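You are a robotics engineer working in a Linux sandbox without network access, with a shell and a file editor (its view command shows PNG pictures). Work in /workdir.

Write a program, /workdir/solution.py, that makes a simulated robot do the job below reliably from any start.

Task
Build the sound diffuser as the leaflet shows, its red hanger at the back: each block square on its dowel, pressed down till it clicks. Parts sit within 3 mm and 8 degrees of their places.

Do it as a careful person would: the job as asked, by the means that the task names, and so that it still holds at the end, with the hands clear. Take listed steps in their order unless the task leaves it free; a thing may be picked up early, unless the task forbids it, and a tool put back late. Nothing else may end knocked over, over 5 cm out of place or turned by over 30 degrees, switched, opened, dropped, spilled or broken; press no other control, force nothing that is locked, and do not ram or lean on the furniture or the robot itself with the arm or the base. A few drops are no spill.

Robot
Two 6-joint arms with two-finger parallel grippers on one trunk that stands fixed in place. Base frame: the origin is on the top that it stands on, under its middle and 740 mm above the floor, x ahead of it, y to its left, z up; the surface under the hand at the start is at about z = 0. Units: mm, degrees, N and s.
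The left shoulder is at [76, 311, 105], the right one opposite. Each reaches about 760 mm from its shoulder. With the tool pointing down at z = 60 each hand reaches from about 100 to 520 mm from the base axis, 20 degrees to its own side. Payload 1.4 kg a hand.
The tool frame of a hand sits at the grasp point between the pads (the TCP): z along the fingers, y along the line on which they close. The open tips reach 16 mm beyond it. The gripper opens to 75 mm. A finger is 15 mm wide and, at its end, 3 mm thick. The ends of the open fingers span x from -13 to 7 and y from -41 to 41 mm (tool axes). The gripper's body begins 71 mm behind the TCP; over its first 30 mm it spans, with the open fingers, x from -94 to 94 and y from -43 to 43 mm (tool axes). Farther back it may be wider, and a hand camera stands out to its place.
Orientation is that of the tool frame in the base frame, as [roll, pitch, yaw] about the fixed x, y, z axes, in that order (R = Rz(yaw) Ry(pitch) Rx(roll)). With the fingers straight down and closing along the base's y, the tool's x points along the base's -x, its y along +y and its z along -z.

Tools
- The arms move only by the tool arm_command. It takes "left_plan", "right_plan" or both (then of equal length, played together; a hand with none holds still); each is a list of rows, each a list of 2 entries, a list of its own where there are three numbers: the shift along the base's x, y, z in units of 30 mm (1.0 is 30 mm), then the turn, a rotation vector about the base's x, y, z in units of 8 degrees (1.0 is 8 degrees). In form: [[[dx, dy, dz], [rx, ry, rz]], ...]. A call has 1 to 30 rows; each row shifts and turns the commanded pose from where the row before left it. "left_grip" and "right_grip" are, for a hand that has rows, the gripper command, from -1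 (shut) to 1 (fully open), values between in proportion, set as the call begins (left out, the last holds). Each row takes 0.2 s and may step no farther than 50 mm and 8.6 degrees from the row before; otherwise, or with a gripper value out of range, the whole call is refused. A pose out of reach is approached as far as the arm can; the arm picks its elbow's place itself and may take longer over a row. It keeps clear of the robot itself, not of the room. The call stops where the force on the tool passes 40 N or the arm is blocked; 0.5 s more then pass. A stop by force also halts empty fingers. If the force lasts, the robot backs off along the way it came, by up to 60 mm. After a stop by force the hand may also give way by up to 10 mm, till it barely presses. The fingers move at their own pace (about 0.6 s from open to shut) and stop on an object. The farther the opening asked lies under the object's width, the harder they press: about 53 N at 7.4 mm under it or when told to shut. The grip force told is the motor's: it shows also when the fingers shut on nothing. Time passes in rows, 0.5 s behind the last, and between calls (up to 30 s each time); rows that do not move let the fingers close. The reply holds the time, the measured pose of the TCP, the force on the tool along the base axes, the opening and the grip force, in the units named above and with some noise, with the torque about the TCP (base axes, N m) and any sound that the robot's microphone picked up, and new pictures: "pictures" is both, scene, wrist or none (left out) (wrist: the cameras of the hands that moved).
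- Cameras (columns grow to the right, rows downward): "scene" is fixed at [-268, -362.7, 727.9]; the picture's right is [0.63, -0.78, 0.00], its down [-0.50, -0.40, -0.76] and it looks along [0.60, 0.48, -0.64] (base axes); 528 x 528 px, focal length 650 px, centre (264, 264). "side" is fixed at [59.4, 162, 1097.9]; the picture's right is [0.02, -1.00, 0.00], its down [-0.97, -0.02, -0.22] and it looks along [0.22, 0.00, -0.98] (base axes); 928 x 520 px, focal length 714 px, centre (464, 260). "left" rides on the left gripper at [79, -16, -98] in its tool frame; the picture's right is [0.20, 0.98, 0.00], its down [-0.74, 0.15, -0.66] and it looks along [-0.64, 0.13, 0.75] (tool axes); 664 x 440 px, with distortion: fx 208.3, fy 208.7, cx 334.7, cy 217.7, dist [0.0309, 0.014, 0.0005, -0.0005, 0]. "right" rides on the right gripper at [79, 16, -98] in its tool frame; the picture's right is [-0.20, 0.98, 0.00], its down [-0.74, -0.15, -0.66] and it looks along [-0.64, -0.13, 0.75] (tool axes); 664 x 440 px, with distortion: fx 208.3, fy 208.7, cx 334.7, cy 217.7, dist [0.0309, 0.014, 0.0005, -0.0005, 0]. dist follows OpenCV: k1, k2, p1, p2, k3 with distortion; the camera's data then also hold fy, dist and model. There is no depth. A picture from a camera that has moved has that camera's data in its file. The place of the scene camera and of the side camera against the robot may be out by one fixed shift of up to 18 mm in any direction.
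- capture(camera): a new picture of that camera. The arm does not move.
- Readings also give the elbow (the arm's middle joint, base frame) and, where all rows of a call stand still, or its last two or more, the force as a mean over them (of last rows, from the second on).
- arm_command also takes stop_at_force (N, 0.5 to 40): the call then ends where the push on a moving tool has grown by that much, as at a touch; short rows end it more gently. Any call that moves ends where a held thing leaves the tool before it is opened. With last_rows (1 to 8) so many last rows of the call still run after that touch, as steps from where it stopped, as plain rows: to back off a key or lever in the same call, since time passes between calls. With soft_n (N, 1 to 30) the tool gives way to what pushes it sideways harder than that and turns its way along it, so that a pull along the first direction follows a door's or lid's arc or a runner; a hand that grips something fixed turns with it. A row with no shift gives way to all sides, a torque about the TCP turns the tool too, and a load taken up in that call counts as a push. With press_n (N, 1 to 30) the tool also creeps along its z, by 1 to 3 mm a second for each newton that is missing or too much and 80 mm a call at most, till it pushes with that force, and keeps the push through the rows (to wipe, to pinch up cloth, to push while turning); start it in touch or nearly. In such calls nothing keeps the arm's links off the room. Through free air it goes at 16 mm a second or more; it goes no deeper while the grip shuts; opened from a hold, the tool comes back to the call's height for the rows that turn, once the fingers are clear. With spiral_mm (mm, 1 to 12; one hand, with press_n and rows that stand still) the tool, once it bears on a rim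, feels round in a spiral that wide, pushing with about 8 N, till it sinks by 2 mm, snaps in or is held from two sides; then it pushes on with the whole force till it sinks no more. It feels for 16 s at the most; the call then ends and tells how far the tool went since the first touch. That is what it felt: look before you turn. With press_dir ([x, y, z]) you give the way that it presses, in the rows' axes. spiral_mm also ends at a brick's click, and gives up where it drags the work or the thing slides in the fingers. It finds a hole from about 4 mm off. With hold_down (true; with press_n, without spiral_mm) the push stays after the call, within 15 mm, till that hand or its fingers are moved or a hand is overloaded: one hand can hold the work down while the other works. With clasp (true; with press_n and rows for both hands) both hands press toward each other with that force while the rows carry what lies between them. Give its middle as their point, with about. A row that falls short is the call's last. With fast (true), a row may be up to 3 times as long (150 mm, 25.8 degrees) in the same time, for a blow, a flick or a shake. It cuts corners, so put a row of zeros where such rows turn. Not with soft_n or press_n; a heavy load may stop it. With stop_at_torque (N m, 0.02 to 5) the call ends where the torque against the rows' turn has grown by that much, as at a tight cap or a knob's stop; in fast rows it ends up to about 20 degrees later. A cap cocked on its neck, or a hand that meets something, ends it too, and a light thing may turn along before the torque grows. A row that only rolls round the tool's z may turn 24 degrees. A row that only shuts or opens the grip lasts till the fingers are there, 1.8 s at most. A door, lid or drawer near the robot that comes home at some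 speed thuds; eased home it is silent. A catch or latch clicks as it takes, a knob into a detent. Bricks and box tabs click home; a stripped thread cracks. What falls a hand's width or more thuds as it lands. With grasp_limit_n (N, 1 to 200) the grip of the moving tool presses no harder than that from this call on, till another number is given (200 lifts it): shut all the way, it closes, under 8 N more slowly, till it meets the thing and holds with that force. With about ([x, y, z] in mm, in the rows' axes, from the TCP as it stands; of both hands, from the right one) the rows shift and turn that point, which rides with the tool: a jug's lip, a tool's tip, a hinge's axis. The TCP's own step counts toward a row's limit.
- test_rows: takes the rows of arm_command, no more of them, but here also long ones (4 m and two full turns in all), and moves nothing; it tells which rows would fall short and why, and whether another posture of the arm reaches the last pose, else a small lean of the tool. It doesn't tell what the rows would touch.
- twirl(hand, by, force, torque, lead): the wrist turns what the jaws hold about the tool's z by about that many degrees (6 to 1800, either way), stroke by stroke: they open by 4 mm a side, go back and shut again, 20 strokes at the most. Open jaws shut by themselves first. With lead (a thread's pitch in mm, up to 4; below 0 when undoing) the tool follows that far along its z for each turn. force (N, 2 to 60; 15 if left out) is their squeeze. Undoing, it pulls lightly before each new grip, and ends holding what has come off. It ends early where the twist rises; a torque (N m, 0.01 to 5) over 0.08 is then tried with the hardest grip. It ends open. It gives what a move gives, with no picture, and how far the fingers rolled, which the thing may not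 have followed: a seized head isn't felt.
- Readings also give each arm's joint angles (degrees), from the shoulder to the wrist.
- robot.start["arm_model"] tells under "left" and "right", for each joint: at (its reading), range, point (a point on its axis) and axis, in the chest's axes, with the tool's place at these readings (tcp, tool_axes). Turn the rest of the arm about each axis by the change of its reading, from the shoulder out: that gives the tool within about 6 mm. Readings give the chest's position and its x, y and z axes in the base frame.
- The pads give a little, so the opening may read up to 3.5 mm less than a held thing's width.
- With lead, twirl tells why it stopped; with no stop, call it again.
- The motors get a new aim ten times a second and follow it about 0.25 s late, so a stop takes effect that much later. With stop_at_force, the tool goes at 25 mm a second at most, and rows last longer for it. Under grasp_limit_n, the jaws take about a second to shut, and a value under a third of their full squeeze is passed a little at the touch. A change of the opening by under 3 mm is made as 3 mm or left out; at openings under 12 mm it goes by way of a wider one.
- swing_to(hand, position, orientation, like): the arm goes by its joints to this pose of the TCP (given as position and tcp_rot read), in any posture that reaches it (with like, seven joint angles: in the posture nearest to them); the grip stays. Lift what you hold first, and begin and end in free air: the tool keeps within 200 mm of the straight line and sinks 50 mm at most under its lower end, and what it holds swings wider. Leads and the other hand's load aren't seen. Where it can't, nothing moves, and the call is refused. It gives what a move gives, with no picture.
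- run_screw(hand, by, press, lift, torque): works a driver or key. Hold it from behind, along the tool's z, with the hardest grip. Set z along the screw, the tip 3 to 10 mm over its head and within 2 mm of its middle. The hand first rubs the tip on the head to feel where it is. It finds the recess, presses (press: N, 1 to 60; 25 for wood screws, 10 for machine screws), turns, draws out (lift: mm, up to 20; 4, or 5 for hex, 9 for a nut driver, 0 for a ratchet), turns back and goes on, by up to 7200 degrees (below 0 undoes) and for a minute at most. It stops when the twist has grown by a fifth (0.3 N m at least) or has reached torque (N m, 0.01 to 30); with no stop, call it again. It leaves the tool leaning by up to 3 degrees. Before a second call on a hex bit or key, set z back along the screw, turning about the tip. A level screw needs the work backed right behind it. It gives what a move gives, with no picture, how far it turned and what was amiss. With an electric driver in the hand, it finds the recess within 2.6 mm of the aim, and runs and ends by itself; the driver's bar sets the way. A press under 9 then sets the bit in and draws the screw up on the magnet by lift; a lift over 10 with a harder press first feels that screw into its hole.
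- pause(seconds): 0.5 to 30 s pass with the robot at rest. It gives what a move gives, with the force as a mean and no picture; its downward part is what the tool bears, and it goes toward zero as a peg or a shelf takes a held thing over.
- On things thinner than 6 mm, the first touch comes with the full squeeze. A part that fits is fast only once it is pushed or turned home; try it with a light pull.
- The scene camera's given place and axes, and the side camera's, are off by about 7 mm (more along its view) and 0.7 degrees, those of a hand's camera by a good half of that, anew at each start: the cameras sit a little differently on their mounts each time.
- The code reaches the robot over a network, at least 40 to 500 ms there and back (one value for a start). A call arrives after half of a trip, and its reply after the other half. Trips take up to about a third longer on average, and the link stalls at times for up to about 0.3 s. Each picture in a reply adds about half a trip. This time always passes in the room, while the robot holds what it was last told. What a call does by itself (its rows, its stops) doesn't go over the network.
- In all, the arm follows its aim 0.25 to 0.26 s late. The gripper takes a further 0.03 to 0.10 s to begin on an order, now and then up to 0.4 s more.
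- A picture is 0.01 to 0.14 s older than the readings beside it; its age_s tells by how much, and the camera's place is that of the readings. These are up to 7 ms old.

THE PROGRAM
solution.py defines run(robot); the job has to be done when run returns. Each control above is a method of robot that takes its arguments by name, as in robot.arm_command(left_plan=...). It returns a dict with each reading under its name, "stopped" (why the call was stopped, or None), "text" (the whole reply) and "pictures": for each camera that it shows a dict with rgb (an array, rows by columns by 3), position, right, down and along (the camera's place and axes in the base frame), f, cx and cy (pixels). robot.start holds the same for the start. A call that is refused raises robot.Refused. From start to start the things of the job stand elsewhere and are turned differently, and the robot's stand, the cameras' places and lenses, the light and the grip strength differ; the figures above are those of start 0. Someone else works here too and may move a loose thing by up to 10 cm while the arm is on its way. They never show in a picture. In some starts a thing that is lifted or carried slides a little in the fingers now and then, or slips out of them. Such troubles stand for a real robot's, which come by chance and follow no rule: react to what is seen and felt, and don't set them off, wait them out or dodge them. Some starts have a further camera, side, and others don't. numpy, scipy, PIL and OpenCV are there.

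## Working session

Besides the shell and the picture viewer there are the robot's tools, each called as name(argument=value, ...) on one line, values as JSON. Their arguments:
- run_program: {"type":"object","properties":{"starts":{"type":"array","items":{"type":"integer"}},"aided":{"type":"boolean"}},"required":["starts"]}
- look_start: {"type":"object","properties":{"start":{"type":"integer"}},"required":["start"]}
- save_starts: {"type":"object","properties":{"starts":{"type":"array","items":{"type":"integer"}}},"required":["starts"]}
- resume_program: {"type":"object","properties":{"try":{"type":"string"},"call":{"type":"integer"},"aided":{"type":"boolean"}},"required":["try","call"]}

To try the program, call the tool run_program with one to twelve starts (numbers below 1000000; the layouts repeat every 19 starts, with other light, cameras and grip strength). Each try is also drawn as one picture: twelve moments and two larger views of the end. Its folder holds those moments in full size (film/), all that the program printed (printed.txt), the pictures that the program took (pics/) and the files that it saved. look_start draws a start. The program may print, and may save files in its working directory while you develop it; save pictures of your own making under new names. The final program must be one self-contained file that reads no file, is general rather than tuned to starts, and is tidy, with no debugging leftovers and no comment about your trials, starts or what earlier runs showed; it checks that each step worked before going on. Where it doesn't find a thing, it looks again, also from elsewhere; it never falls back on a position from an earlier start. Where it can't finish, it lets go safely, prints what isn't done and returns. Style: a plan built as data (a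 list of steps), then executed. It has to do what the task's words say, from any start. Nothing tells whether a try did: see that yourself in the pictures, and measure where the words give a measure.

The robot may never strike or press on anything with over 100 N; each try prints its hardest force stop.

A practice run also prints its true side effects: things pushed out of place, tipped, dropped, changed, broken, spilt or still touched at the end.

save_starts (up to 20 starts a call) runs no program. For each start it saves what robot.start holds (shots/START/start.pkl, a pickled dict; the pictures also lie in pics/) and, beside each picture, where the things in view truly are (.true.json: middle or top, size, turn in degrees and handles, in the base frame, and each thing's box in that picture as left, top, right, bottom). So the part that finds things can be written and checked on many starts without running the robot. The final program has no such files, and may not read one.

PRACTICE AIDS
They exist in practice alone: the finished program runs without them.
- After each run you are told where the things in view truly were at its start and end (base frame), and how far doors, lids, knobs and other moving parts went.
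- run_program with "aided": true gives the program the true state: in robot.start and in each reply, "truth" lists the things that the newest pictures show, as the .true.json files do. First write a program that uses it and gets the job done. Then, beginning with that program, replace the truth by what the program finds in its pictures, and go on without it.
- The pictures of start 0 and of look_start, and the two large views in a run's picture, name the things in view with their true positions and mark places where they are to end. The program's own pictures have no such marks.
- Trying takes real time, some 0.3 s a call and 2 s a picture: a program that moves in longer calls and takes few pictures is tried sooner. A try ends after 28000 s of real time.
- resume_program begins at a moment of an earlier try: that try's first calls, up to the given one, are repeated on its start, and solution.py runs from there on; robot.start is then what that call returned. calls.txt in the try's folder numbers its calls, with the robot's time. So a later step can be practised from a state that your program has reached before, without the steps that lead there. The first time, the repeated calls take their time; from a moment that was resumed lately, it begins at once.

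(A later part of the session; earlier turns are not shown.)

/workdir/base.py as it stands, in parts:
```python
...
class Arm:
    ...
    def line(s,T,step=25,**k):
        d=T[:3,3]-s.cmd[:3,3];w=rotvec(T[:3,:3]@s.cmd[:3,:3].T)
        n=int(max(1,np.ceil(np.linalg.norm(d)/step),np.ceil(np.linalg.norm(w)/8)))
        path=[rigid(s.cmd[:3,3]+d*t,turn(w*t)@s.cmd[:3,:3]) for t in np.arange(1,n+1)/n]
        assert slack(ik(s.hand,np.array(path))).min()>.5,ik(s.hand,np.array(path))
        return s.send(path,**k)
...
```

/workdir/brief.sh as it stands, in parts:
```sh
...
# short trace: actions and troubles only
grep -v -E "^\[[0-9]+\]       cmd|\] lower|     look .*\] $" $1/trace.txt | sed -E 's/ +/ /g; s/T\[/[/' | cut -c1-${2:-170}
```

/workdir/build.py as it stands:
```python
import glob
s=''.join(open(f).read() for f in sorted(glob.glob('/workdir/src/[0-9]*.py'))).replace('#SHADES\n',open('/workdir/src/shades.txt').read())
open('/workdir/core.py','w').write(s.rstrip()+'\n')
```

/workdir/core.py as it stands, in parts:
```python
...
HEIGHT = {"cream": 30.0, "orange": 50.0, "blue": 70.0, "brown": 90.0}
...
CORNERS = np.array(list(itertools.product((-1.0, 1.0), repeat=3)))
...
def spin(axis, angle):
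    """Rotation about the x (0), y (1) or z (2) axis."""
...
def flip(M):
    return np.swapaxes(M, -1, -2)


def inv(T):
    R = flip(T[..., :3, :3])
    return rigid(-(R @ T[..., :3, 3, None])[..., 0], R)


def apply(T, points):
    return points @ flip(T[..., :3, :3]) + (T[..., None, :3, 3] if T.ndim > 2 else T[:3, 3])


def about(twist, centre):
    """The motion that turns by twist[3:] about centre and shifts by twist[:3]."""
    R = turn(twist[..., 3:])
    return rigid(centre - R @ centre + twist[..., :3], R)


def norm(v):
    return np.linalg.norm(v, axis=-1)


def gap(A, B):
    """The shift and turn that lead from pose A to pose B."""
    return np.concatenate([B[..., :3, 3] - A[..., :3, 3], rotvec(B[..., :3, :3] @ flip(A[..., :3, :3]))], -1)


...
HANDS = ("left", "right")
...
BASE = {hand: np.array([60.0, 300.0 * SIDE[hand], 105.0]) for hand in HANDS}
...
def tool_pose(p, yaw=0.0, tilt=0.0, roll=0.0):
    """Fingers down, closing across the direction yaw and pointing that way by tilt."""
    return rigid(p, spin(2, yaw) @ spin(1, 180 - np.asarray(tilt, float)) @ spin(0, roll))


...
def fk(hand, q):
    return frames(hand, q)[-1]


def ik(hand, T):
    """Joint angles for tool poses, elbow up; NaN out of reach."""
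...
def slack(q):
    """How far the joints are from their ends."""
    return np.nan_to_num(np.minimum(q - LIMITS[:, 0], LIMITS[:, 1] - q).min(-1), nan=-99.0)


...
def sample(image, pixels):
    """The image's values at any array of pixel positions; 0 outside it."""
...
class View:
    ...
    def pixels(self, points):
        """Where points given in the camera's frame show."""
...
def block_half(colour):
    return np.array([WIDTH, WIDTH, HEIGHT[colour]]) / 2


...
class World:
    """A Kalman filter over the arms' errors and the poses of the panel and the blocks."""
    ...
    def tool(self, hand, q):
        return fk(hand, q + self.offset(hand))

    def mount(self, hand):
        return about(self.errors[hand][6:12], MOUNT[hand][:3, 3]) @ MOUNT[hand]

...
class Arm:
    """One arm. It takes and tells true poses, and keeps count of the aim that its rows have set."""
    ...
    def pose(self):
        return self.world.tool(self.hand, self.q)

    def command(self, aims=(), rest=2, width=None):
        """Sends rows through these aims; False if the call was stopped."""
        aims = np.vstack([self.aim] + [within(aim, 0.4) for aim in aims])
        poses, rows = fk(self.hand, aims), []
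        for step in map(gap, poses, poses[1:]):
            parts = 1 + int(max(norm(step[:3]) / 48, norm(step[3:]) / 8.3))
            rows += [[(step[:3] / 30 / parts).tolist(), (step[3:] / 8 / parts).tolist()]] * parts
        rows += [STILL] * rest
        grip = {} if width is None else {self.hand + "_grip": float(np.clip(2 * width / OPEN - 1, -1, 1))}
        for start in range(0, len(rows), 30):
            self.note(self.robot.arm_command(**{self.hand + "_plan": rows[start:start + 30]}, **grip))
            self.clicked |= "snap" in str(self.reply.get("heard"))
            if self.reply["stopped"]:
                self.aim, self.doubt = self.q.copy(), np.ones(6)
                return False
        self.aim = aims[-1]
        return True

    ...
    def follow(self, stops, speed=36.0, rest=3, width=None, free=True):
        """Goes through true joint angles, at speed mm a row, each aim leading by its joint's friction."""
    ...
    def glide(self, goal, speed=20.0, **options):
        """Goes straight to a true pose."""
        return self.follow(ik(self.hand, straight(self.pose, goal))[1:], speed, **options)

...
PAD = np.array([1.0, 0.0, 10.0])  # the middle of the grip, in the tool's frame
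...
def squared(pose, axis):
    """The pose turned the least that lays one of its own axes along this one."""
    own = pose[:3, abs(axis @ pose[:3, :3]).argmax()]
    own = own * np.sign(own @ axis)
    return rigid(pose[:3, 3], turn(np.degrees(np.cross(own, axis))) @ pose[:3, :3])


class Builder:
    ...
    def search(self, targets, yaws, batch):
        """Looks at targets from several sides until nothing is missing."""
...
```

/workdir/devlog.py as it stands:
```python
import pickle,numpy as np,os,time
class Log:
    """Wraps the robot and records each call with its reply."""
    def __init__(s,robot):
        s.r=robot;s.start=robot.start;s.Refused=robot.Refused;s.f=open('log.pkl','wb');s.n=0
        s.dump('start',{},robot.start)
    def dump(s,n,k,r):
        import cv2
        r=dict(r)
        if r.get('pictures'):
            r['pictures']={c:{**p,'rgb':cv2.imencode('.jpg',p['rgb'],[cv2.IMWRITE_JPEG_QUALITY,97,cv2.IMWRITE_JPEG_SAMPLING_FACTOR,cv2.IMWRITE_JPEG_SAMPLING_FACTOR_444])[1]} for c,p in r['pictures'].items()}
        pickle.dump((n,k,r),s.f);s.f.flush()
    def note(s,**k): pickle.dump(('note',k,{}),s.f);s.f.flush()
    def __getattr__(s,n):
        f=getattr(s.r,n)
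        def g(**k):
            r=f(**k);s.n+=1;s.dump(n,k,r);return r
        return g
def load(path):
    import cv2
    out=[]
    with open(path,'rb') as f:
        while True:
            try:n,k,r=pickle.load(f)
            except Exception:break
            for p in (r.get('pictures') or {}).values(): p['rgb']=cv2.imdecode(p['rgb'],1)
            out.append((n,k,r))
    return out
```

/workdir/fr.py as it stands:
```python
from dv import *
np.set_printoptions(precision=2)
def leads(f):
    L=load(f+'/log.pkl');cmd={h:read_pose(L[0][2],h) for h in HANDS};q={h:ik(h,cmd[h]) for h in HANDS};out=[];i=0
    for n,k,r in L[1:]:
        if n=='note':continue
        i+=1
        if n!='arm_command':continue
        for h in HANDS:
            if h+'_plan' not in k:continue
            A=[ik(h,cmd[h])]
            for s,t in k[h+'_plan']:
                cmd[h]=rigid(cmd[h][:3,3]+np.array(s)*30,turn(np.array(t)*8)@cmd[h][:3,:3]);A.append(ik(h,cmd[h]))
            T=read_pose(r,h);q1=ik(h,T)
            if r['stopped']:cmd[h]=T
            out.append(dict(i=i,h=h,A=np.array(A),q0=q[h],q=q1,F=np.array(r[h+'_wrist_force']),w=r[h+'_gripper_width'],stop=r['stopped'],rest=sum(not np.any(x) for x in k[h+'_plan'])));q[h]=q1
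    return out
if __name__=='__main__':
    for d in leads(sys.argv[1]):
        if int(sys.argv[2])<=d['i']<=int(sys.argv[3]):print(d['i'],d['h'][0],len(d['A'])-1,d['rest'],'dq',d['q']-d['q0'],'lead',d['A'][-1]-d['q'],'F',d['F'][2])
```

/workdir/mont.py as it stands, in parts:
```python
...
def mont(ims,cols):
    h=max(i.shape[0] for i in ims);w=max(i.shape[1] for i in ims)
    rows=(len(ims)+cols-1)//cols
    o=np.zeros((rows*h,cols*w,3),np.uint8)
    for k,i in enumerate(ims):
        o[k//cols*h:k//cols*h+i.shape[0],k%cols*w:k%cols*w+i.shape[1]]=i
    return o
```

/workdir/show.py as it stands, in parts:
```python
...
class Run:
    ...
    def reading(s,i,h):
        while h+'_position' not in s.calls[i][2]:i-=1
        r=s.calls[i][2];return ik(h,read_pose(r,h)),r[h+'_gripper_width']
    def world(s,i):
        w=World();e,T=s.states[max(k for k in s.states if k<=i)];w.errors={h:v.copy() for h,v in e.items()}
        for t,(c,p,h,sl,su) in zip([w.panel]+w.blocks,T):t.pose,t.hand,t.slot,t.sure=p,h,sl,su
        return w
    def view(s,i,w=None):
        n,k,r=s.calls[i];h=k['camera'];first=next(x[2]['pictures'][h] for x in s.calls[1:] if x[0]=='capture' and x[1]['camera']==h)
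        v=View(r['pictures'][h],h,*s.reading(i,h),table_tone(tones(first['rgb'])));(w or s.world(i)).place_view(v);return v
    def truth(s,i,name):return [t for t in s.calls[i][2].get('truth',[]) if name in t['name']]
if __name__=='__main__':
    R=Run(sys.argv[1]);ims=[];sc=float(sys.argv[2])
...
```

View /workdir/tmp/a.png

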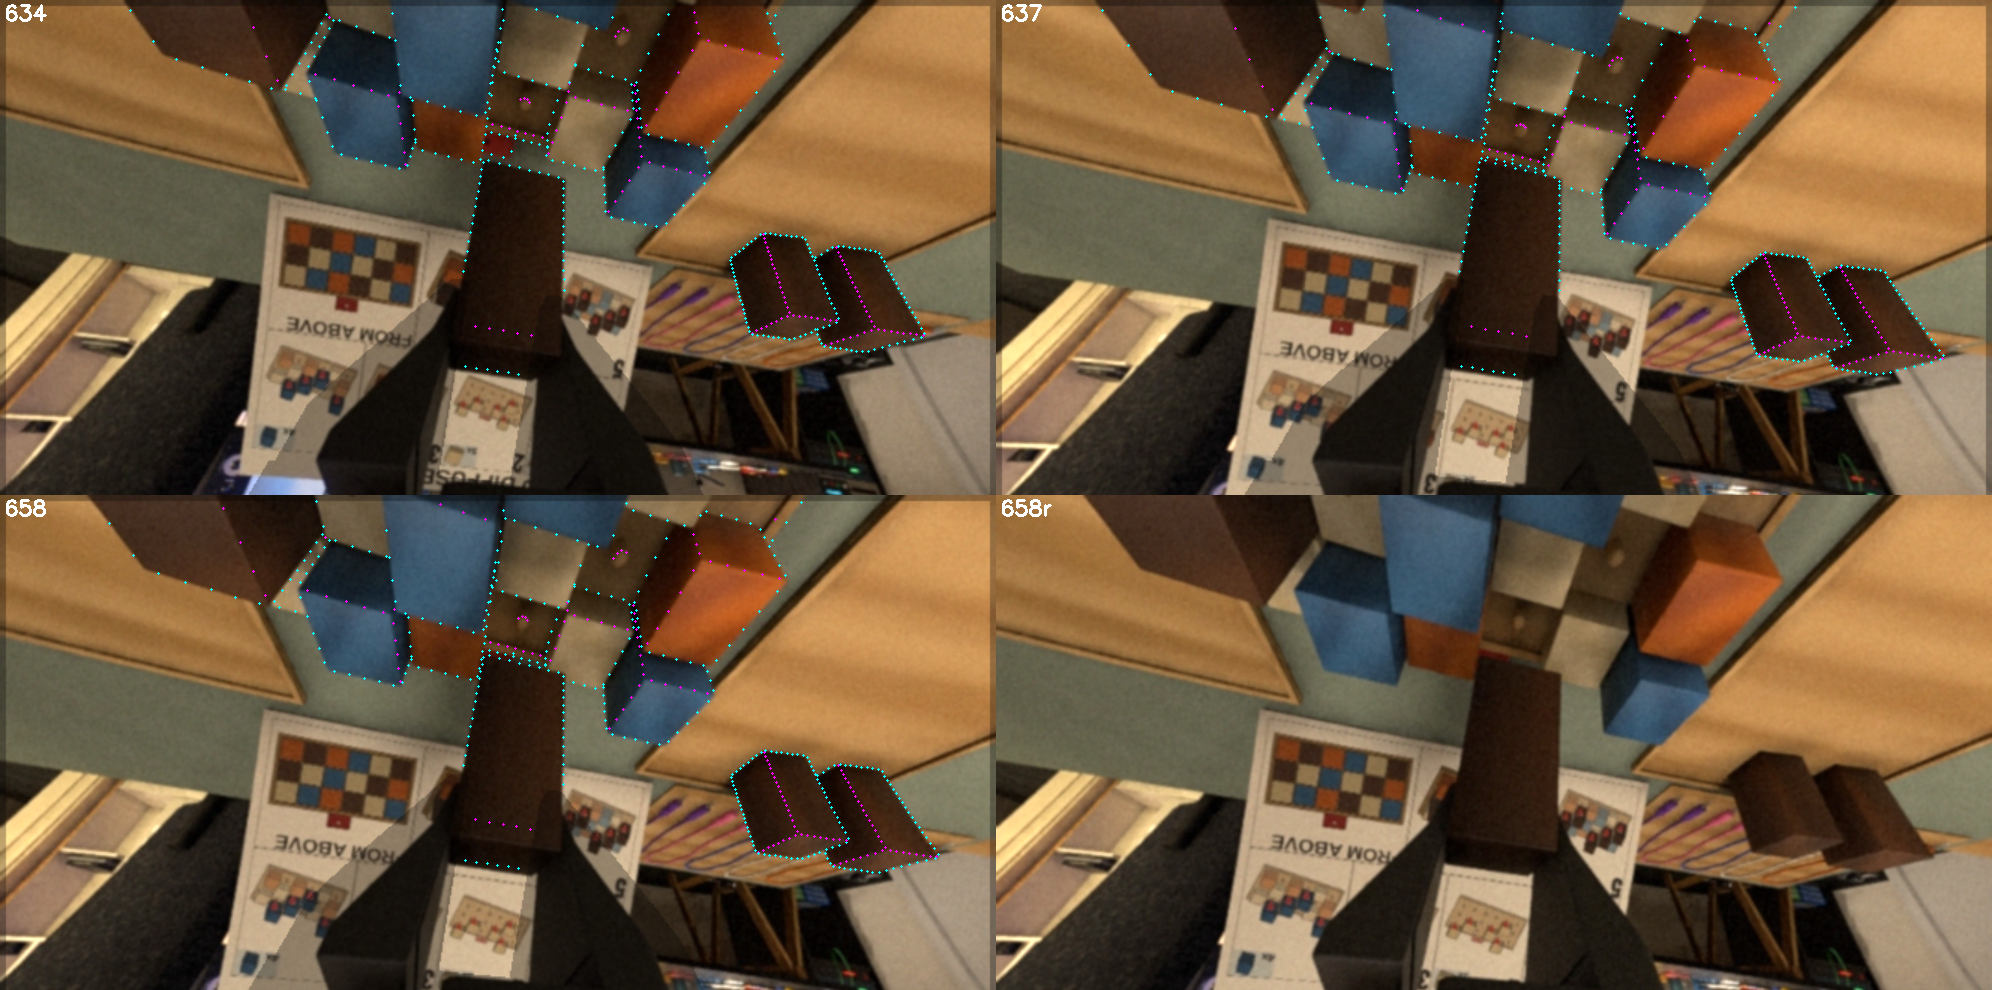

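```bash
cd /workdir && export OMP_NUM_THREADS=1 && cat > inhand.py <<'EOF'
from show import *
def cases(f):
    """yields (call, view, world, block index, prior) for the first look after each grip"""
    R=Run(f);out=[]
    for i,(n,k,r) in enumerate(R.calls):
        if n!='arm_command':continue
        for h in HANDS:
            if k.get(h+'_grip')==-1 and abs(r[h+'_gripper_width']-39)<3 and i>min(R.states):
                j=next((j for j in range(i,len(R.calls)) if R.calls[j][0]=='capture'),None)
                if j is None or j not in R.states:continue
                w1=R.world(j);b1=w1.held(h)
                if b1 is None:continue
                w=R.world(i);b=w.blocks[w1.blocks.index(b1)]
                if b.pose is None:continue
                q,_=R.reading(i,h);held=squared(inv(w.tool(h,q))@b.pose,Y);held[1,3]=0
                out.append((j,R.view(j,w1),w1,b1,held))
    return out
if __name__=='__main__':
    ims=[]
    for f in sys.argv[1:]:
        for j,v,w,b,held in cases(f):
            eye=w.mount(v.hand)[:3,3];phi=np.radians(np.arange(-85,-5,.25))
            P=np.stack(np.broadcast_arrays(eye[0]+130*np.sin(phi)[:,None],np.linspace(-26,26,40)[None],eye[2]+130*np.cos(phi)[:,None]),-1)
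            px=v.pixels(apply(inv(w.mount(v.hand)),P));im=sample(v.image,px)
            im=np.clip(255*(im/200)**.55,0,255).astype('u1')[:,:,::-1].copy()
            for T,x0,c in ((held,0,(0,255,0)),(b.pose,34,(0,0,255))):
                C=apply(T,CORNERS*block_half(b.colour));C=C[C[:,1]>0]-eye;d=np.hypot(C[:,0],C[:,2])
                for a in np.degrees(np.arctan2(C[:,0],C[:,2]))[d<d.max()]:
                    y=int(round((a+85)*4));cv2.line(im,(x0,y),(x0+5,y),c,1)
            cv2.putText(im,str(j),(2,318),0,.4,(255,255,255),1);ims.append(im)
            print(f[-7:],j,b.colour,gap(held,b.pose)[[0,2,4]],end=' | ')
    cv2.imwrite('tmp/a.png',cv2.resize(mont(ims,32),None,fx=1.5,fy=1.5))
EOF
python3 inhand.py runs/013_start18 runs/013_start4 runs/013_start0 > tmp/o.txt; head -c 1500 tmp/o.txt
```

```text
start18 57 cream [-0.1 -0.1  0. ] | start18 81 cream [-0.6  0.2  2. ] | start18 108 cream [-2.   1.   0.8] | start18 129 cream [-1.1  0.4  0.1] | start18 152 cream [-1.9  0.2 -0.1] | start18 177 orange [-1.  -0.1  0. ] | start18 195 orange [0.3 2.1 3.2] | start18 240 orange [-1.1  0.9 -0.5] | start18 265 orange [-0.6  1.   0.3] | start18 291 orange [-0.7 -0.7  0.7] | start18 308 orange [ 0.8 -1.2 -1.3] | start18 346 blue [-0.6  0.1 -0.3] | start18 365 blue [ 1.  -0.3  0.2] | start18 382 blue [-1.3 -0.5  0.9] | start18 413 blue [-1.3 -0.3 -0.4] | start18 441 blue [ 0.1  1.2 -2. ] | start18 481 blue [ 0.8 -1.3  0.1] | start18 499 blue [-0.8 -1.2  0.3] | start18 516 blue [-1.2 -0.3  0.8] | start18 546 brown [-0.1 -0.9 -1.3] | start18 584 brown [ 0.2  1.1 -0.3] | start18 634 brown [-1.6  2.1 -4.4] | start18 882 brown [0.5 0.1 0.2] | start18 907 brown [-1.4 -1.  -0.1] | _start4 59 cream [ 1.9 -1.3  0.9] | _start4 83 cream [-0.6 -0.7  1.4] | _start4 114 cream [0.3 1.  0.4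] | _start4 138 cream [0.6 0.2 0.4] | _start4 187 cream [-1.6 -0.1 -0.2] | _start4 217 orange [-0.4 -0.1  0.2] | _start4 233 orange [-0.6  0.2 -0.3] | _start4 263 orange [-1.5 -1.4 -1.8] | _start4 286 orange [-1.2  0.7  0.1] | _start4 315 orange [-0.6 -0.4 -0.2] | _start4 343 blue [-0.2 -0.3  0.3] | _start4 357 blue [-0.2 -1.2  0.9] | _start4 396 blue [ 1.   0.7 -0.8] | _start4 436 blue [-0.5  0.9 -1.2] | _start4 466 blue [-1.5  0.6  0.1] | _start4 481 blue [ 0.  -0.  -0.6] | _start4 525 brown [-0.4  0.1  0. ] | _s
```

View /workdir/tmp/a.png

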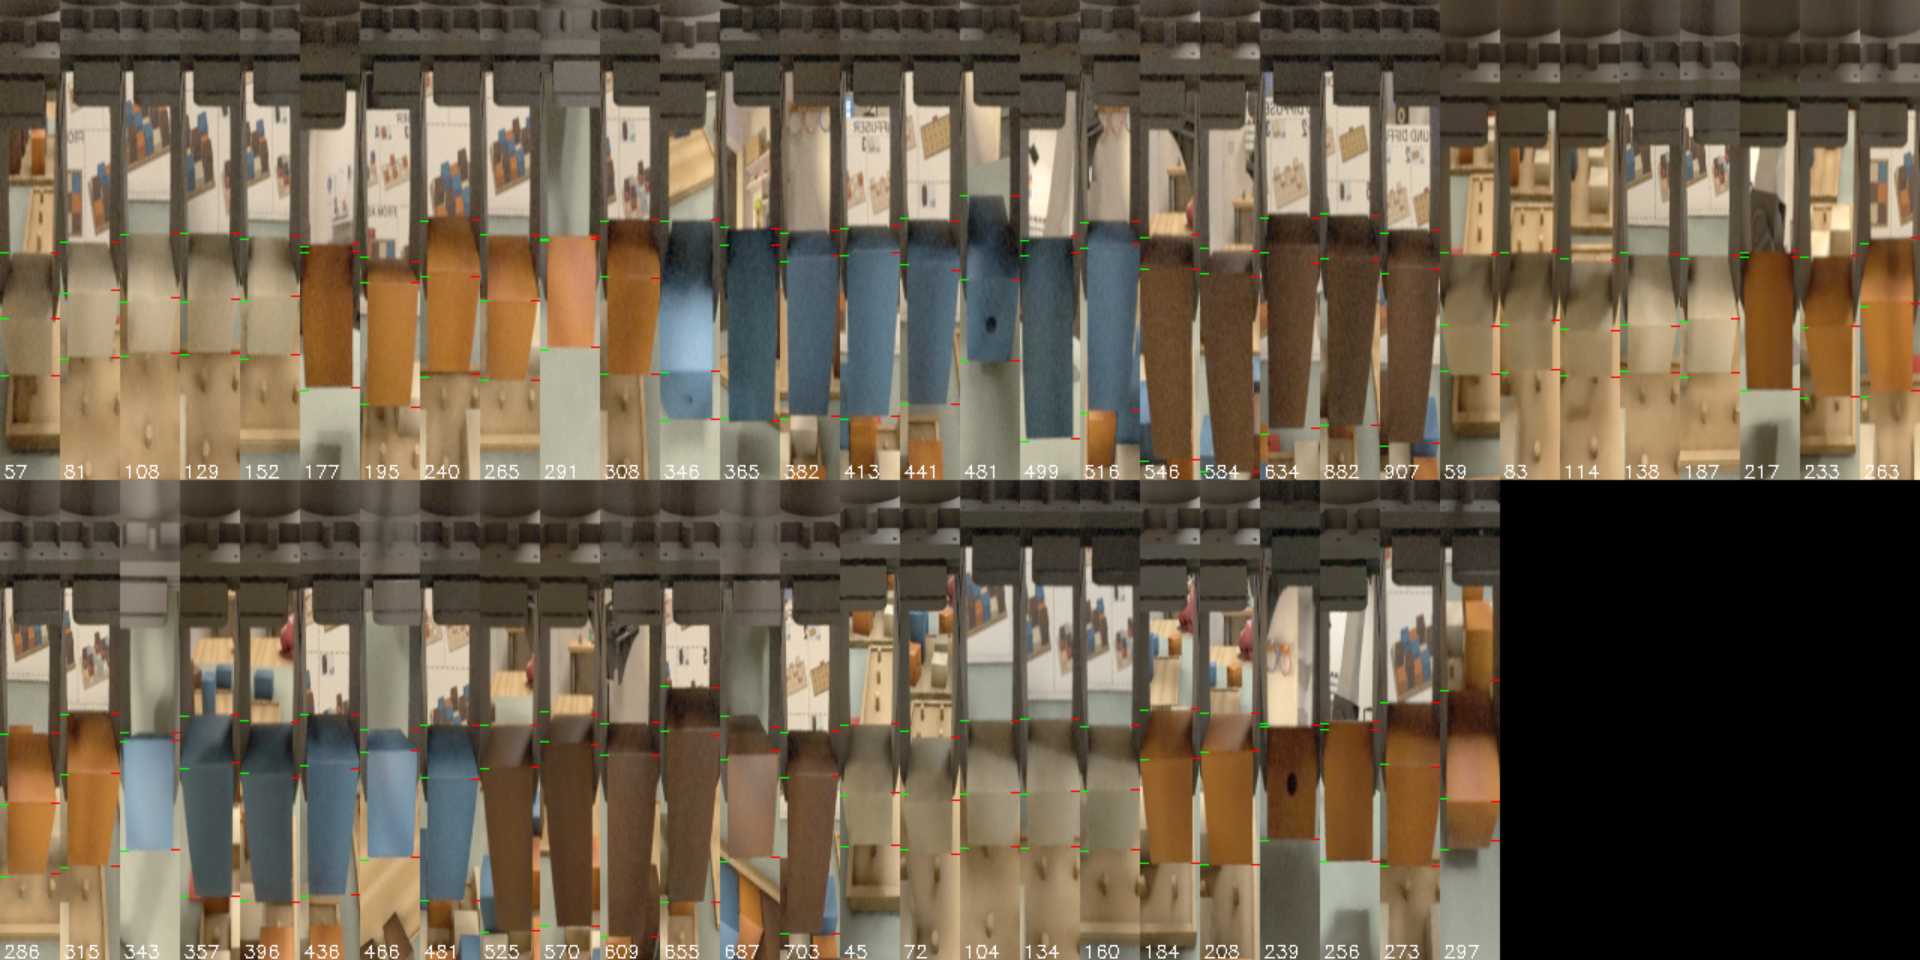

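```bash
cd /workdir && export OMP_NUM_THREADS=1 && cat > t28.py <<'EOF'
from inhand import *
import os,time
from scipy.ndimage import gaussian_filter1d,maximum_filter1d
if os.path.exists('tmp/inhand.pkl'):D=pickle.load(open('tmp/inhand.pkl','rb'))
else:
    D=[]
    for f in ('runs/013_start18','runs/013_start4','runs/013_start0'):
        for j,v,w,b,held in cases(f):
            mount=w.mount(v.hand);eye,angles=mount[:3,3],np.arange(-70,-2,.2)
            rays=(eye+130*spin(1,angles)[:,:,2])[:,None]+np.outer(np.linspace(-9,9,19)-.75*eye[1],Y)
            px=v.pixels(apply(inv(mount),rays))
            D.append(dict(j=j,f=f,eye=eye,tone=np.log(sample(v.image,px).mean(1)+8),own=sample(v.shows[b.colour],px).mean(1),colour=b.colour,held=held))
    pickle.dump(D,open('tmp/inhand.pkl','wb'))
angles=np.arange(-70,-2,.2)
def est(d,pose,lam=.8,pen=4.,s0=.012):
    eye,tone,own=d['eye'],d['tone'],d['own']
    step=norm(gaussian_filter1d(tone,1.5,0,1)-gaussian_filter1d(tone,6,0,1))
    inside=np.cumsum(own-.45)*.2*lam
    corners=apply(pose,CORNERS*block_half(d['colour']));corners=corners[corners[:,1]>0]-PAD
    def rate(slides,blur):
        v=corners@flip(spin(1,slides[:,2]))+PAD-eye
        x,z=v[...,0]+slides[:,:1],v[...,2]+slides[:,1:2]
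        phi,dist=np.degrees(np.arctan2(x,z)),np.hypot(x,z)
        order=phi.argsort(1);phi,dist=np.take_along_axis(phi,order,1),np.take_along_axis(dist,order,1)
        sharp=np.log1p((maximum_filter1d(step,blur)/s0)**2)
        near=np.where(dist[:,1]<dist[:,2],1,2);r=np.arange(len(phi))
        crease=phi[r,near];shown=(dist[r,near]<dist[:,[0,3]].mean(1))&(np.minimum(crease-phi[:,0],phi[:,3]-crease)>1)
        e=lambda a:np.minimum(np.interp(a,angles,sharp),4)
        return e(phi[:,0])+e(phi[:,3])+np.where(shown,np.minimum(e(crease),2.5),1)+np.interp(phi[:,3],angles,inside)-np.interp(phi[:,0],angles,inside)
    def best(centre,reach,n,blur,prior):
        slides=centre+np.stack(np.meshgrid(*[np.linspace(-1,1,n)]*3),-1).reshape(-1,3)*reach
        s=rate(slides,blur)-.5*norm(slides/prior)**2
        w=np.exp(3*(s-s.max()));w*=norm((slides-slides[s.argmax()])/(2,2,2))<1
        return s.max(),w@slides/w.sum()
    s1,a=best(0,(3,3,1.5),21,1,(1,1,.5))
    _,c=best(0,(20,20,40),41,7,(8,8,16))
    s2,b=best(c,(3,3,4),25,1,(8,8,16))
    return (a,False,s2-s1) if s1>s2-pen else (b,True,s2-s1)
def slid(pose,s):return about(np.array([s[0],0,s[1],0,s[2],0]),PAD)@pose
def footerr(d,p):
    ft=-Z*HEIGHT[d['colour']]/2;e=apply(p,ft)-apply(d['held'],ft);return (e@d['held'][:3,:3])[:2],gap(d['held'],p)[4]
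if __name__=='__main__':
    t=time.time();R=[est(d,d['held']) for d in D];print((time.time()-t)/len(D))
    print('noslide gain',np.sort([r[2] for r in R])[-12:]);A=np.array([r[0] for r in R]);print(A.mean(0),A.std(0))
    rng=np.random.default_rng(0)
    for sc in (.3,1):
        out=[]
        for d in D:
            s=rng.normal(size=3)*(5,5,12)*np.array(sc);p=slid(d['held'],s);r=est(d,p);e,a=footerr(d,slid(p,r[0]));out.append((norm(e),abs(a),r[1],norm(footerr(d,p)[0])))
        o=np.array(out);print(sc,'foot',np.percentile(o[:,0],[50,75,90,100]),'pitch',np.percentile(o[:,1],[50,75,90,100]),'detected',o[:,2].mean(),'before',np.percentile(o[:,3],[50,75,90]))
EOF
python3 t28.py
```

```text
0.053304517478273625
noslide gain [1.  1.1 1.3 1.3 1.4 1.4 1.5 1.5 1.5 1.5 1.5 2. ]
[-0.3 -0.1  0. ] [0.5 0.3 0.1]
0.3 foot [ 1.7  3.   5.  14.7] pitch [ 2.4  4.2  6.1 14.9] detected 0.07017543859649122 before [1.8 3.4 5. ]
1 foot [ 2.6  5.3 11.9 24. ] pitch [ 3.2  7.4 13.1 32.4] detected 0.543859649122807 before [ 6.4 11.2 15.9]
```

```bash
cd /workdir && export OMP_NUM_THREADS=1 && cat > t29.py <<'EOF'
from t28 import *
# strength of the step at the true corners, and the strongest other step inside the block
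for d in D:
    step=norm(gaussian_filter1d(d['tone'],1.5,0,1)-gaussian_filter1d(d['tone'],6,0,1))
    r=est(d,d['held']);C=apply(slid(d['held'],r[0]),CORNERS*block_half(d['colour']));C=C[C[:,1]>0]-d['eye']
    phi=np.degrees(np.arctan2(C[:,0],C[:,2]));dist=np.hypot(C[:,0],C[:,2]);o=phi.argsort();phi,dist=phi[o],dist[o]
    cr=phi[1] if dist[1]<dist[2] else phi[2];m=maximum_filter1d(step,5)
    ins=(angles>phi[0]+2)&(angles<phi[3]-2)&(abs(angles-cr)>1.5)
    print(d['j'],d['colour'][:2],(1000*np.interp([phi[0],cr,phi[3]],angles,m)).astype(int),int(1000*step[ins].max()),int(1000*np.median(step[ins])),'%.0f'%min(cr-phi[0],phi[3]-cr),'own%.1f'%d['own'][ins].mean(),end=' | ')
EOF
python3 t29.py
```

```text
57 cr [163  33 113] 30 8 9 own0.4 | 81 cr [263  37 169] 26 2 9 own1.0 | 108 cr [ 83  19 103] 14 3 9 own1.0 | 129 cr [289  21 190] 45 6 9 own0.7 | 152 cr [ 90  43 147] 21 3 10 own0.9 | 177 or [233  85 363] 48 10 1 own1.0 | 195 or [160  66  95] 66 5 4 own1.0 | 240 or [154  94 181] 30 5 9 own1.0 | 265 or [251 101 115] 42 7 11 own1.0 | 291 or [ 79  79 166] 23 4 0 own1.0 | 308 or [388  51 126] 43 8 9 own0.9 | 346 bl [316 104 126] 39 7 8 own1.0 | 365 bl [444  40 249] 24 6 3 own1.0 | 382 bl [247  40 325] 50 4 5 own1.0 | 413 bl [380  57 146] 41 4 5 own1.0 | 441 bl [397  42 121] 73 4 8 own1.0 | 481 bl [212  14  61] 77 13 14 own1.0 | 499 bl [294  33 387] 36 7 3 own1.0 | 516 bl [247  37 147] 37 4 4 own1.0 | 546 br [248  47  56] 37 9 5 own1.0 | 584 br [236  94 328] 40 8 4 own1.0 | 634 br [442  62  90] 63 8 6 own1.0 | 882 br [470  48  66] 82 11 8 own1.0 | 907 br [465  85 211] 52 8 7 own1.0 | 59 cr [240  30 182] 33 3 8 own0.5 | 83 cr [235  28  47] 22 4 8 own0.5 | 114 cr [136  10  64] 24 5 8 own0.6 | 138 cr [168  58  98] 21 4 8 own0.9 | 187 cr [131  56 136] 11 3 9 own1.0 | 217 or [ 63  43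 372] 45 3 1 own1.0 | 233 or [288  41 175] 43 5 12 own0.9 | 263 or [403  95  41] 29 4 10 own1.0 | 286 or [116 140 127] 37 9 12 own1.0 | 315 or [400 110 132] 47 6 10 own1.0 | 343 bl [209 262  53] 37 1 1 own1.0 | 357 bl [114  94 184] 43 3 9 own1.0 | 396 bl [271  78  81] 48 3 9 own1.0 | 436 bl [368  61 186] 57 5 8 own1.0 | 466 bl [136 175 135] 33 2 4 own1.0 | 481 bl [173  70 164] 25 3 9 own1.0 | 525 br [188  72 119] 27 4 7 own0.9 | 570 br [250 105 384] 58 4 5 own0.9 | 609 br [380  82 230] 33 5 5 own1.0 | 655 br [496 107 127] 46 6 7 own1.0 | 687 br [196 204  97] 89 3 7 own1.0 | 703 br [484  86 218] 57 6 7 own1.0 | 45 cr [239  35 171] 24 5 8 own0.5 | 72 cr [116  34  21] 18 4 9 own0.6 | 104 cr [205  45 144] 44 4 9 own0.8 | 134 cr [174  38  89] 53 6 9 own0.7 | 160 cr [185  43  36] 53 5 10 own0.6 | 184 or [210  73 197] 32 3 8 own0.9 | 208 or [100  67 257] 25 4 7 own0.8 | 239 or [454 503 171] 133 12 0 own0.7 | 256 or [253  70 434] 38 4 1 own1.0 | 273 or [374  75  79] 39 7 10 own0.9 | 297 or [ 41 148 128] 69 10 9 own0.8 | 
```

```bash
cd /workdir && export OMP_NUM_THREADS=1 && awk -F'[][]' '$2>=208 && $2<=236' runs/013_start18/trace.txt | sed -E 's/ +/ /g' | cut -c1-130; for s in 0 4 18; do echo "start $s snap Fz:"; grep snap runs/013_start$s/trace.txt | sed -E 's/.*cmd ([a-z]+) .*F \[ *[-0-9.]+ +[-0-9.]+ +([-0-9.]+) *\].*/\1:\2/' | tr '\n' ' '; echo; done; python3 - <<'EOF'
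import re,numpy as np
ex=[];fin=[]
for s in (0,4,18):
    L=open(f'/workdir/runs/013_start{s}/trace.txt').read().split('\n')
    for l,nx in zip(L,L[1:]):
        m=re.search(r'cmd sink +foot\[(.*?)\].*F \[(.*?)\]',l)
        if m:
            f=np.array(m[1].split(),float);F=float(m[2].split()[2])
            if 'press' in nx or 'snap' in l:fin.append(f)
            elif F<2.5:
                t=np.array([13.6,30,50,70,90])+4.5;ex.append(f[2]-t[abs(t-f[2]).argmin()])
print(len(ex),np.percentile(ex,[0,2,10,50,90,98,100]));fin=np.array(fin);print(np.sort(fin[:,2]),np.sort(np.hypot(*fin.T[:2])).round(1))
EOF
```

```text
[208] look left wood:175/0.76[-0.1 -0.2 0. -0. 0. -0. ] orange:31/0.81[-0.2 -0. -0.3 0. 1.1 -0.1] 
[208] lower left orange#6(hand)[12.1 0.2 29.9]s6.0 (2 5) (0 0)
[209] cmd sink foot[ 1.2 -1.1 34.4] lean[-0.3 0.1] yaw-0.1 F [ 0.5 -0.8 0.2] w 39.0 
[210] cmd thread foot[-1.8 -2.1 22.8] lean[2. 1.] yaw-0.2 F [-0.1 0.1 0.4] w 39.0 
[211] cmd sink foot[ 0.4 0.5 18.7] lean[-0.1 0. ] yaw0.2 F [ 0. -1. 0.3] w 39.0 
[212] cmd thread foot[-0.8 1.5 8.9] lean[1.5 0.3] yaw0.6 F [ 0.7 -1.4 1.9] w 39.0 
[213] cmd sink foot[0.4 1.9 3.7] lean[-0. -0.7] yaw-0.2 F [-0.7 -0.5 4.5] w 39.0 
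[214] cmd press foot[-1.7 0.6 2.4] lean[ 0.5 -0.3] yaw-0.3 F [ 0.6 0.3 13.1] w 39.0 
[215] cmd press foot[-3.9 0.1 0.6] lean[ 1.2 -0.1] yaw-0.2 F [ 0.4 -0.3 17.2] w 39.0 
[216] cmd press foot[-6.8 -1.7 -3.7] lean[2. 0.3] yaw-0.4 F [ 2. 0.5 22.2] w 39.0 
[217] cmd press foot[-7.6 -2.1 -4.4] lean[2.2 0.4] yaw-0.3 F [ 2.6 0. 28.3] w 39.0 
[218] cmd press foot[-8.2 -2.3 -4.9] lean[2.4 0.5] yaw-0.2 F [ 2. 1.1 32.9] w 39.0 
[219] cmd press foot[-9.3 -2. -5.4] lean[2.5 0.6] yaw-0.1 F [ 2.1 0.7 37.4] w 39.0 
[220] cmd press foot[-0.3 1.6 2.2] lean[-0.3 -0.4] yaw0.6 F [-2.1 0.5 3. ] w 39.0 stopped in row 3 (left hand): the force on the t
[221] cmd relax foot[-0.1 2.8 3.3] lean[-0.3 -0.7] yaw0.7 F [-0.4 0.7 2.2] w 39.0 
[222] cmd grip foot[-3.4 1.1 -0. ] lean[ 0.8 -0.3] yaw0.5 F [ 0.7 -1.1 1.6] w 64.0 
[223] press_home orange#6
[225] look left wood:127/0.92[ 0.5 -0.2 0. 0. 0. 0.5] 
[228] cmd press F [ 0.5 -0.4 14.8] w 0.0 
[229] cmd press F [ 0.6 -0.6 20.6] w 0.0 snap 
[231] pick orange#15|[144.4 48.6 25.1]s6.0 left T[143.2 49.7 40. ]t15y-46
[233] look left wood:138/0.74[-0.7 0.2 -0. 0. -0. 0. ] orange:52/0.98[ 1.9 -0.6 0.4 -0.1 -0.1 0.6] 
start 0 snap Fz:
press:17.6 press:11.9 press:19.2 press:19. press:17.9 press:11.8 press:13.3 press:18.5 
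start 4 snap Fz:
press:18.7 press:18.5 press:13.4 press:20.4 press:11.5 press:19.3 press:22. press:10.1 press:12.4 press:11.5 press:22.9 press:15.7 press:18.3 press:13.9 press:18.6 press:10.9 press:17.6 press:13.5 
start 18 snap Fz:
press:11.5 press:19.7 press:23.8 press:12.5 press:13.4 press:20.6 press:24. press:13.9 press:19.8 press:11.3 press:16.9 press:39. press:20. press:18.2 press:16.9 press:13.6 press:20.5 
152 [-4.2   -2.788 -1.5    0.05   1.79   4.768  6.9  ]
[-0.5 -0.2 -0.2  0.2  0.3  0.4  0.5  0.5  0.6  0.6  0.6  0.7  0.7  0.9
  0.9  0.9  1.   1.   1.1  1.1  1.1  1.1  1.2  1.2  1.2  1.3  1.3  1.4
  1.4  1.4  1.5  1.5  1.6  1.6  1.8  1.8  1.8  1.9  2.   2.   2.2  3.1
  3.7  3.8] [ 0.1  0.5  0.7  0.8  0.9  0.9  0.9  1.   1.   1.   1.1  1.1  1.1  1.2
  1.2  1.4  1.4  1.6  1.6  1.6  1.6  1.6  1.6  1.7  1.7  1.7  1.8  1.8
  1.8  1.8  1.8  1.9  1.9  1.9  1.9  1.9  2.   2.1  2.1  2.1  2.1  2.3
  3.1 16.3]
```

```bash
cd /workdir && export OMP_NUM_THREADS=1 && awk -F'[][]' '$2>=288 && $2<=318' runs/013_start0/trace.txt | sed -E 's/ +/ /g' | cut -c1-170; python3 fr.py runs/013_start0 295 317; python3 - <<'EOF'
from show import *
R=Run('runs/013_start0')
for i in (296,299,300,311,313,315,316):
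    r=R.calls[i][2];print(i,R.calls[i][0],r.get('left_position'),r.get('left_joint angles'),[l for l in r['text'].split('\n') if ':' not in l[:28] or 'short' in l][:3])
print(R.calls[316][2]['text'][:900])
EOF
```

```text
[288] pick orange#3_[282.6 624.1 19.5]s4.0 left T[279.9 626.9 33.6]t-1y-47
[290] look left wood:114/0.81[-0.2 0.3 0. 0. 0. 0.3] orange:52/0.69[ 0.1 -1.6 0.3 -0.1 -0. -0.2] 
[295] put_down orange#3(hand)[-3.4 0. 15.8]s4.0 T[120. 136. 20.]t90y-0
[297] look left wood:52/0.73[-0.1 -0.4 -0. -0. 0. 0.1] orange:30/0.77[-1.1 0.1 -3.9 -0.1 -7.5 0. ] 
[300] cmd put_down F [ 2.7 1.8 14.6] w 39.2 
[300] !! put_down something is in the way on the table
[300] recover
[302] put_down orange#3(hand)[-4.5 0.1 11.9]s6.0 T[168. 424. 20.]t90y-23
[304] look left wood:117/0.70[ 0.2 -0.3 -0. 0. 0. 0. ] orange:30/0.80[0.1 0.1 4.1 0. 3.9 0. ] 
[307] cmd put_down F [ 0.2 -1.2 10.5] w 39.2 
[310] pick orange#3_[165.8 423.1 20. ]s6.0 left T[154.6 427.8 30.1]t-40y158
[313] look left wood:121/0.76[-0.6 1.2 -0. 0. 0. -0.1] orange:36/1.00[-1. -2.1 0.3 -0. -0. -0. ] 
[316] !! pick the fingers met something on their way down
[316] recover
[318] regain
[318] search ([164.8 421.1 0. ]) (0 -60 60 -100 100 30) 2
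295 l 4 1 dq [-0.12 -0.1  -5.84  7.44  0.04 -0.11] lead [-0.38 -1.34 -1.32  0.42  0.46  0.29] F -0.7
296 l 29 3 dq [-107.19  -43.34   44.04   -1.29   -1.41 -154.7 ] lead [ 0.54  0.6   0.5  -0.63  0.16  0.15] F -0.1
298 l 5 3 dq [ 5.59  6.73  3.67 -6.32 -4.77  5.73] lead [ 0.75  0.39  0.64 -0.44 -0.79  0.93] F 1.1
299 l 4 3 dq [-0.35 -0.62  0.07 -0.02 -0.29 -0.31] lead [ 0.27 -0.81  0.69 -0.42 -0.93 -0.4 ] F 0.4
300 l 7 3 dq [-0.16  0.88  1.16 -1.55 -0.39 -0.21] lead [ 0.36  1.72  2.57 -3.58 -0.64 -0.34] F 14.6
301 l 3 2 dq [ 0.17 -0.11 -0.05  0.32 -0.01  0.18] lead [ 0.48 -0.06 -0.2  -0.13 -0.24  0.25] F -0.5
302 l 9 3 dq [  0.12  -3.62 -13.88  17.47   0.1    0.22] lead [ 0.37 -0.87 -0.69  0.45 -0.34  0.04] F -0.9
303 l 29 3 dq [ 84.25  -0.7    9.73  -8.42  11.68 106.02] lead [ 0.05  0.96  0.31 -0.62  0.5   0.24] F -0.5
305 l 5 3 dq [ 1.85 -2.15  5.23 -6.53 -2.52  2.3 ] lead [ 0.83  0.07  0.26 -0.56 -0.72  0.89] F 0.2
306 l 4 3 dq [ 0.62  0.88  0.04 -0.08 -0.34  0.29] lead [ 0.56  0.86  0.28 -0.55 -0.42  0.88] F 1.2
307 l 7 3 dq [ 0.3   0.62  2.26 -2.79  0.18  0.39] lead [ 0.26  1.51  1.25 -2.5   0.32  0.63] F 10.5
308 l 3 2 dq [-0.13 -0.1  -0.05  0.23 -0.06 -0.03] lead [ 0.3   0.49 -0.56  0.03 -0.09  0.02] F -0.1
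309 l 4 4 dq [ 0.1  -0.03  0.02  0.01 -0.   -0.  ] lead [ 0.21  0.51 -0.58  0.02 -0.09  0.02] F -0.2
310 l 5 1 dq [-0.17 -2.96 -8.79 11.67  0.04 -0.27] lead [ 0.38 -0.03 -1.27  0.57 -0.14  0.29] F -1.2
311 l 30 0 dq [ 47.26   6.26 -27.88  13.54 -24.28 -73.82] lead [ 0.24  0.4   0.99  0.05 -1.26 -1.92] F 0.5
312 l 21 3 dq [ 20.09   5.98  36.68 -12.24 -10.74 -32.07] lead [-0.43  0.49  0.4  -0.74 -1.03 -1.06] F 0.2
314 l 5 3 dq [ 0.14  0.78  0.37 -0.54 -0.11  0.14] lead [-0.18  2.21  2.87 -5.38 -1.1   0.73] F 1.7
315 l 4 3 dq [-0.21  0.18 -0.01 -0.42 -0.03  0.  ] lead [ 0.03  3.69  4.86 -9.62 -1.16  1.05] F 0.9
316 l 8 3 dq [-0.05 -0.09 -0.   -0.01  0.06 -0.09] lead [  0.02  11.81   9.7  -23.22  -1.19   1.35] F 1.7
317 l 3 2 dq [-0.35 -3.87 -7.66 10.87 -0.06 -0.56] lead [ -0.28   6.18  11.56 -19.46  -0.35   0.59] F -0.4
296 arm_command [114.2, 136.2, 75.8] [57.3, -16.9, 0.0, 130.5, 67.0, 88.3, 59.4] ["left joints allow a turn about the tool's z of: [200.0, -50.0]"]
299 arm_command [118.5, 135.5, 47.0] [52.1, -10.9, 0.0, 134.2, 60.6, 83.2, 53.9] ["left joints allow a turn about the tool's z of: [190.0, -60.0]"]
300 arm_command [116.5, 135.4, 40.1] [52.2, -10.0, 0.0, 135.4, 59.0, 82.8, 54.1] ["left joints allow a turn about the tool's z of: [190.0, -60.0]"]
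311 arm_command [161.7, 477.9, 197.4] [-82.1, -11.9, 0.0, 102.0, 84.5, 67.6, 18.9] ["left joints allow a turn about the tool's z of: [150.0, -80.0]"]
313 capture None None ['taken']
315 arm_command [154.6, 429.1, 76.8] [-102.1, -5.0, 0.0, 139.1, 71.2, 56.8, 50.8] ["left hand out of reach, approached as far as the arm can: row 1 (row 1: the arm would meet the robot's body; short by 13.0 mm and 1.0 degrees)", "left joints allow a turn about the tool's z of: [80.0, -20.0]"]
316 arm_command [154.6, 429.1, 76.8] [-102.1, -5.0, 0.0, 139.1, 71.2, 56.8, 50.8] ["left hand out of reach, approached as far as the arm can: row 1 (row 1: the arm would meet the robot's body; short by 6.0 mm and 0.0 degrees)", "left joints allow a turn about the tool's z of: [80.0, -20.0]"]
clock: 668.4
left_position: [154.6, 429.1, 76.8]
left_tcp_rot: [178.6, -40.8, -18.9]
left_wrist_force: [-0.4, -0.3, 1.7]
left_ft_torque: [-0.04, 0.03, 0.0]
left_gripper_width: 64.1
left_grasp_force: 0.0
left_joint angles: [-102.1, -5.0, 0.0, 139.1, 71.2, 56.8, 50.8]
left_elbow: [61.0, 297.0, 367.9]
left hand out of reach, approached as far as the arm can: row 1 (row 1: the arm would meet the robot's body; short by 6.0 mm and 0.0 degrees)
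right_position: [229.3, -453.2, 179.9]
right_tcp_rot: [-179.6, 13.2, 154.6]
right_wrist_force: [-0.5, -0.3, -0.7]
right_ft_torque: [-0.01, -0.04, 0.0]
right_gripper_width: 64.1
right_grasp_force: 0.0
right_joint angles: [-41.5, -10.6, 0.0, 100.7, 77.1, 86.7, -15.7]
right_elbow: [38.0, -281.1, 364.0]
left joints allow a turn about the tool's z of: [80.0, -20.0]
chest position: [-0.1, -0.1, 105.1]
chest axes: [[1.0, 0.0, 0.0], [0.0, 1.0, 0.0], [0.0, 0.0, 1
```

```bash
cd /workdir && export OMP_NUM_THREADS=1 && python3 build.py && cat core.py > solution.py && cat >> solution.py <<'EOF'


def run(robot):
    import pickle
    world = World(); arm = Arm(robot, world, "left"); out = []
    arm.glide(tool_pose(arm.pose[:3, 3] + 45 * Z, 0, 8), width=64)
    arm.follow([ik("left", tool_pose((300, 300, 170), 0, 15))], rest=4)
    right = Arm(robot, world, "right")
    right.glide(tool_pose(right.pose[:3, 3] + 45 * Z, 0, 8))
    right.follow([ik("right", tool_pose((220, -450, 175), -30, 10))])
    rng = np.random.default_rng(0); start = fk("left", arm.aim)
    while len(out) < 420:
        a, r = np.radians(rng.uniform(-100, 75)), rng.uniform(90, 250) if len(out) < 300 else rng.uniform(200, 480)
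        p = BASE["left"] * (1, 1, 0) + (r * np.cos(a), r * np.sin(a), rng.uniform(20, 130))
        if len(out) >= 300: p = np.array([rng.uniform(60, 220), rng.uniform(-220, 180), rng.uniform(20, 130)])
        T = tool_pose(p, rng.uniform(-180, 180), rng.uniform(-50, 55))
        if slack(ik("left", T)) < 2: continue
        s = gap(start, T)
        try: text = robot.test_rows(left_plan=[[(s[:3] / 30).tolist(), (s[3:] / 8).tolist()]])["text"]
        except robot.Refused as e: text = "REFUSED " + str(e)
        out.append((T, text))
    pickle.dump(out, open("exp.pkl", "wb"))
EOF
```

```text
(no output)
```

run_program(starts=[0], aided=true)

```text
start 0: the program ran to its end; ended at 126 s after 424 calls; force stops 0; side effects: none; picture: runs/014_start0/film.png
truly, at the start (base frame, mm): diffuser panel middle [294.0, 184.0, 14.0], turned -90.0 degrees; brown diffuser block middle [439.0, 539.0, 51.0], turned -88.0 degrees; brown diffuser block middle [450.0, -12.0, 51.0], turned -82.0 degrees; brown diffuser block middle [439.0, 465.0, 51.0], turned -86.0 degrees; brown diffuser block middle [453.0, -86.0, 51.0], turned -92.0 degrees; brown diffuser block middle [439.0, 391.0, 51.0], turned -93.0 degrees; blue diffuser block middle [428.0, -252.0, 20.0], turned 0.0 degrees; blue diffuser block middle [391.0, 628.0, 20.0], turned -3.0 degrees; blue diffuser block middle [376.0, -15.0, 41.0], turned -83.0 degrees; blue diffuser block middle [365.0, 465.0, 41.0], turned -86.0 degrees; orange diffuser block middle [379.0, -89.0, 31.0], turned -88.0 degrees; orange diffuser block middle [375.0, 397.0, 26.0], turned 7.0 degrees; orange diffuser block middle [382.0, -163.0, 31.0], turned -91.0 degrees; orange diffuser block middle [278.0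, 620.0, 20.0], turned 133.0 degrees; cream diffuser block middle [302.0, -18.0, 21.0], turned -89.0 degrees; cream diffuser block middle [291.0, 465.0, 21.0], turned -90.0 degrees
truly, at the end (base frame, mm): diffuser panel middle [294.0, 184.0, 14.0], turned -90.0 degrees; brown diffuser block middle [439.0, 539.0, 51.0], turned -88.0 degrees; brown diffuser block middle [450.0, -12.0, 51.0], turned -82.0 degrees; brown diffuser block middle [439.0, 465.0, 51.0], turned -86.0 degrees; brown diffuser block middle [453.0, -86.0, 51.0], turned -92.0 degrees; brown diffuser block middle [439.0, 391.0, 51.0], turned -93.0 degrees; blue diffuser block middle [428.0, -252.0, 20.0], turned 0.0 degrees; blue diffuser block middle [391.0, 628.0, 20.0], turned -3.0 degrees; blue diffuser block middle [376.0, -15.0, 41.0], turned -83.0 degrees; blue diffuser block middle [365.0, 465.0, 41.0], turned -86.0 degrees; orange diffuser block middle [379.0, -89.0, 31.0], turned -88.0 degrees; orange diffuser block middle [375.0, 397.0, 26.0], turned 7.0 degrees; orange diffuser block middle [382.0, -163.0, 31.0], turned -91.0 degrees; orange diffuser block middle [278.0, 620.0, 20.0], turned 133.0 degrees; cream diffuser block middle [302.0, -18.0, 21.0], turned -89.0 degrees; cream diffuser block middle [291.0, 465.0, 21.0], turned -90.0 degrees
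```

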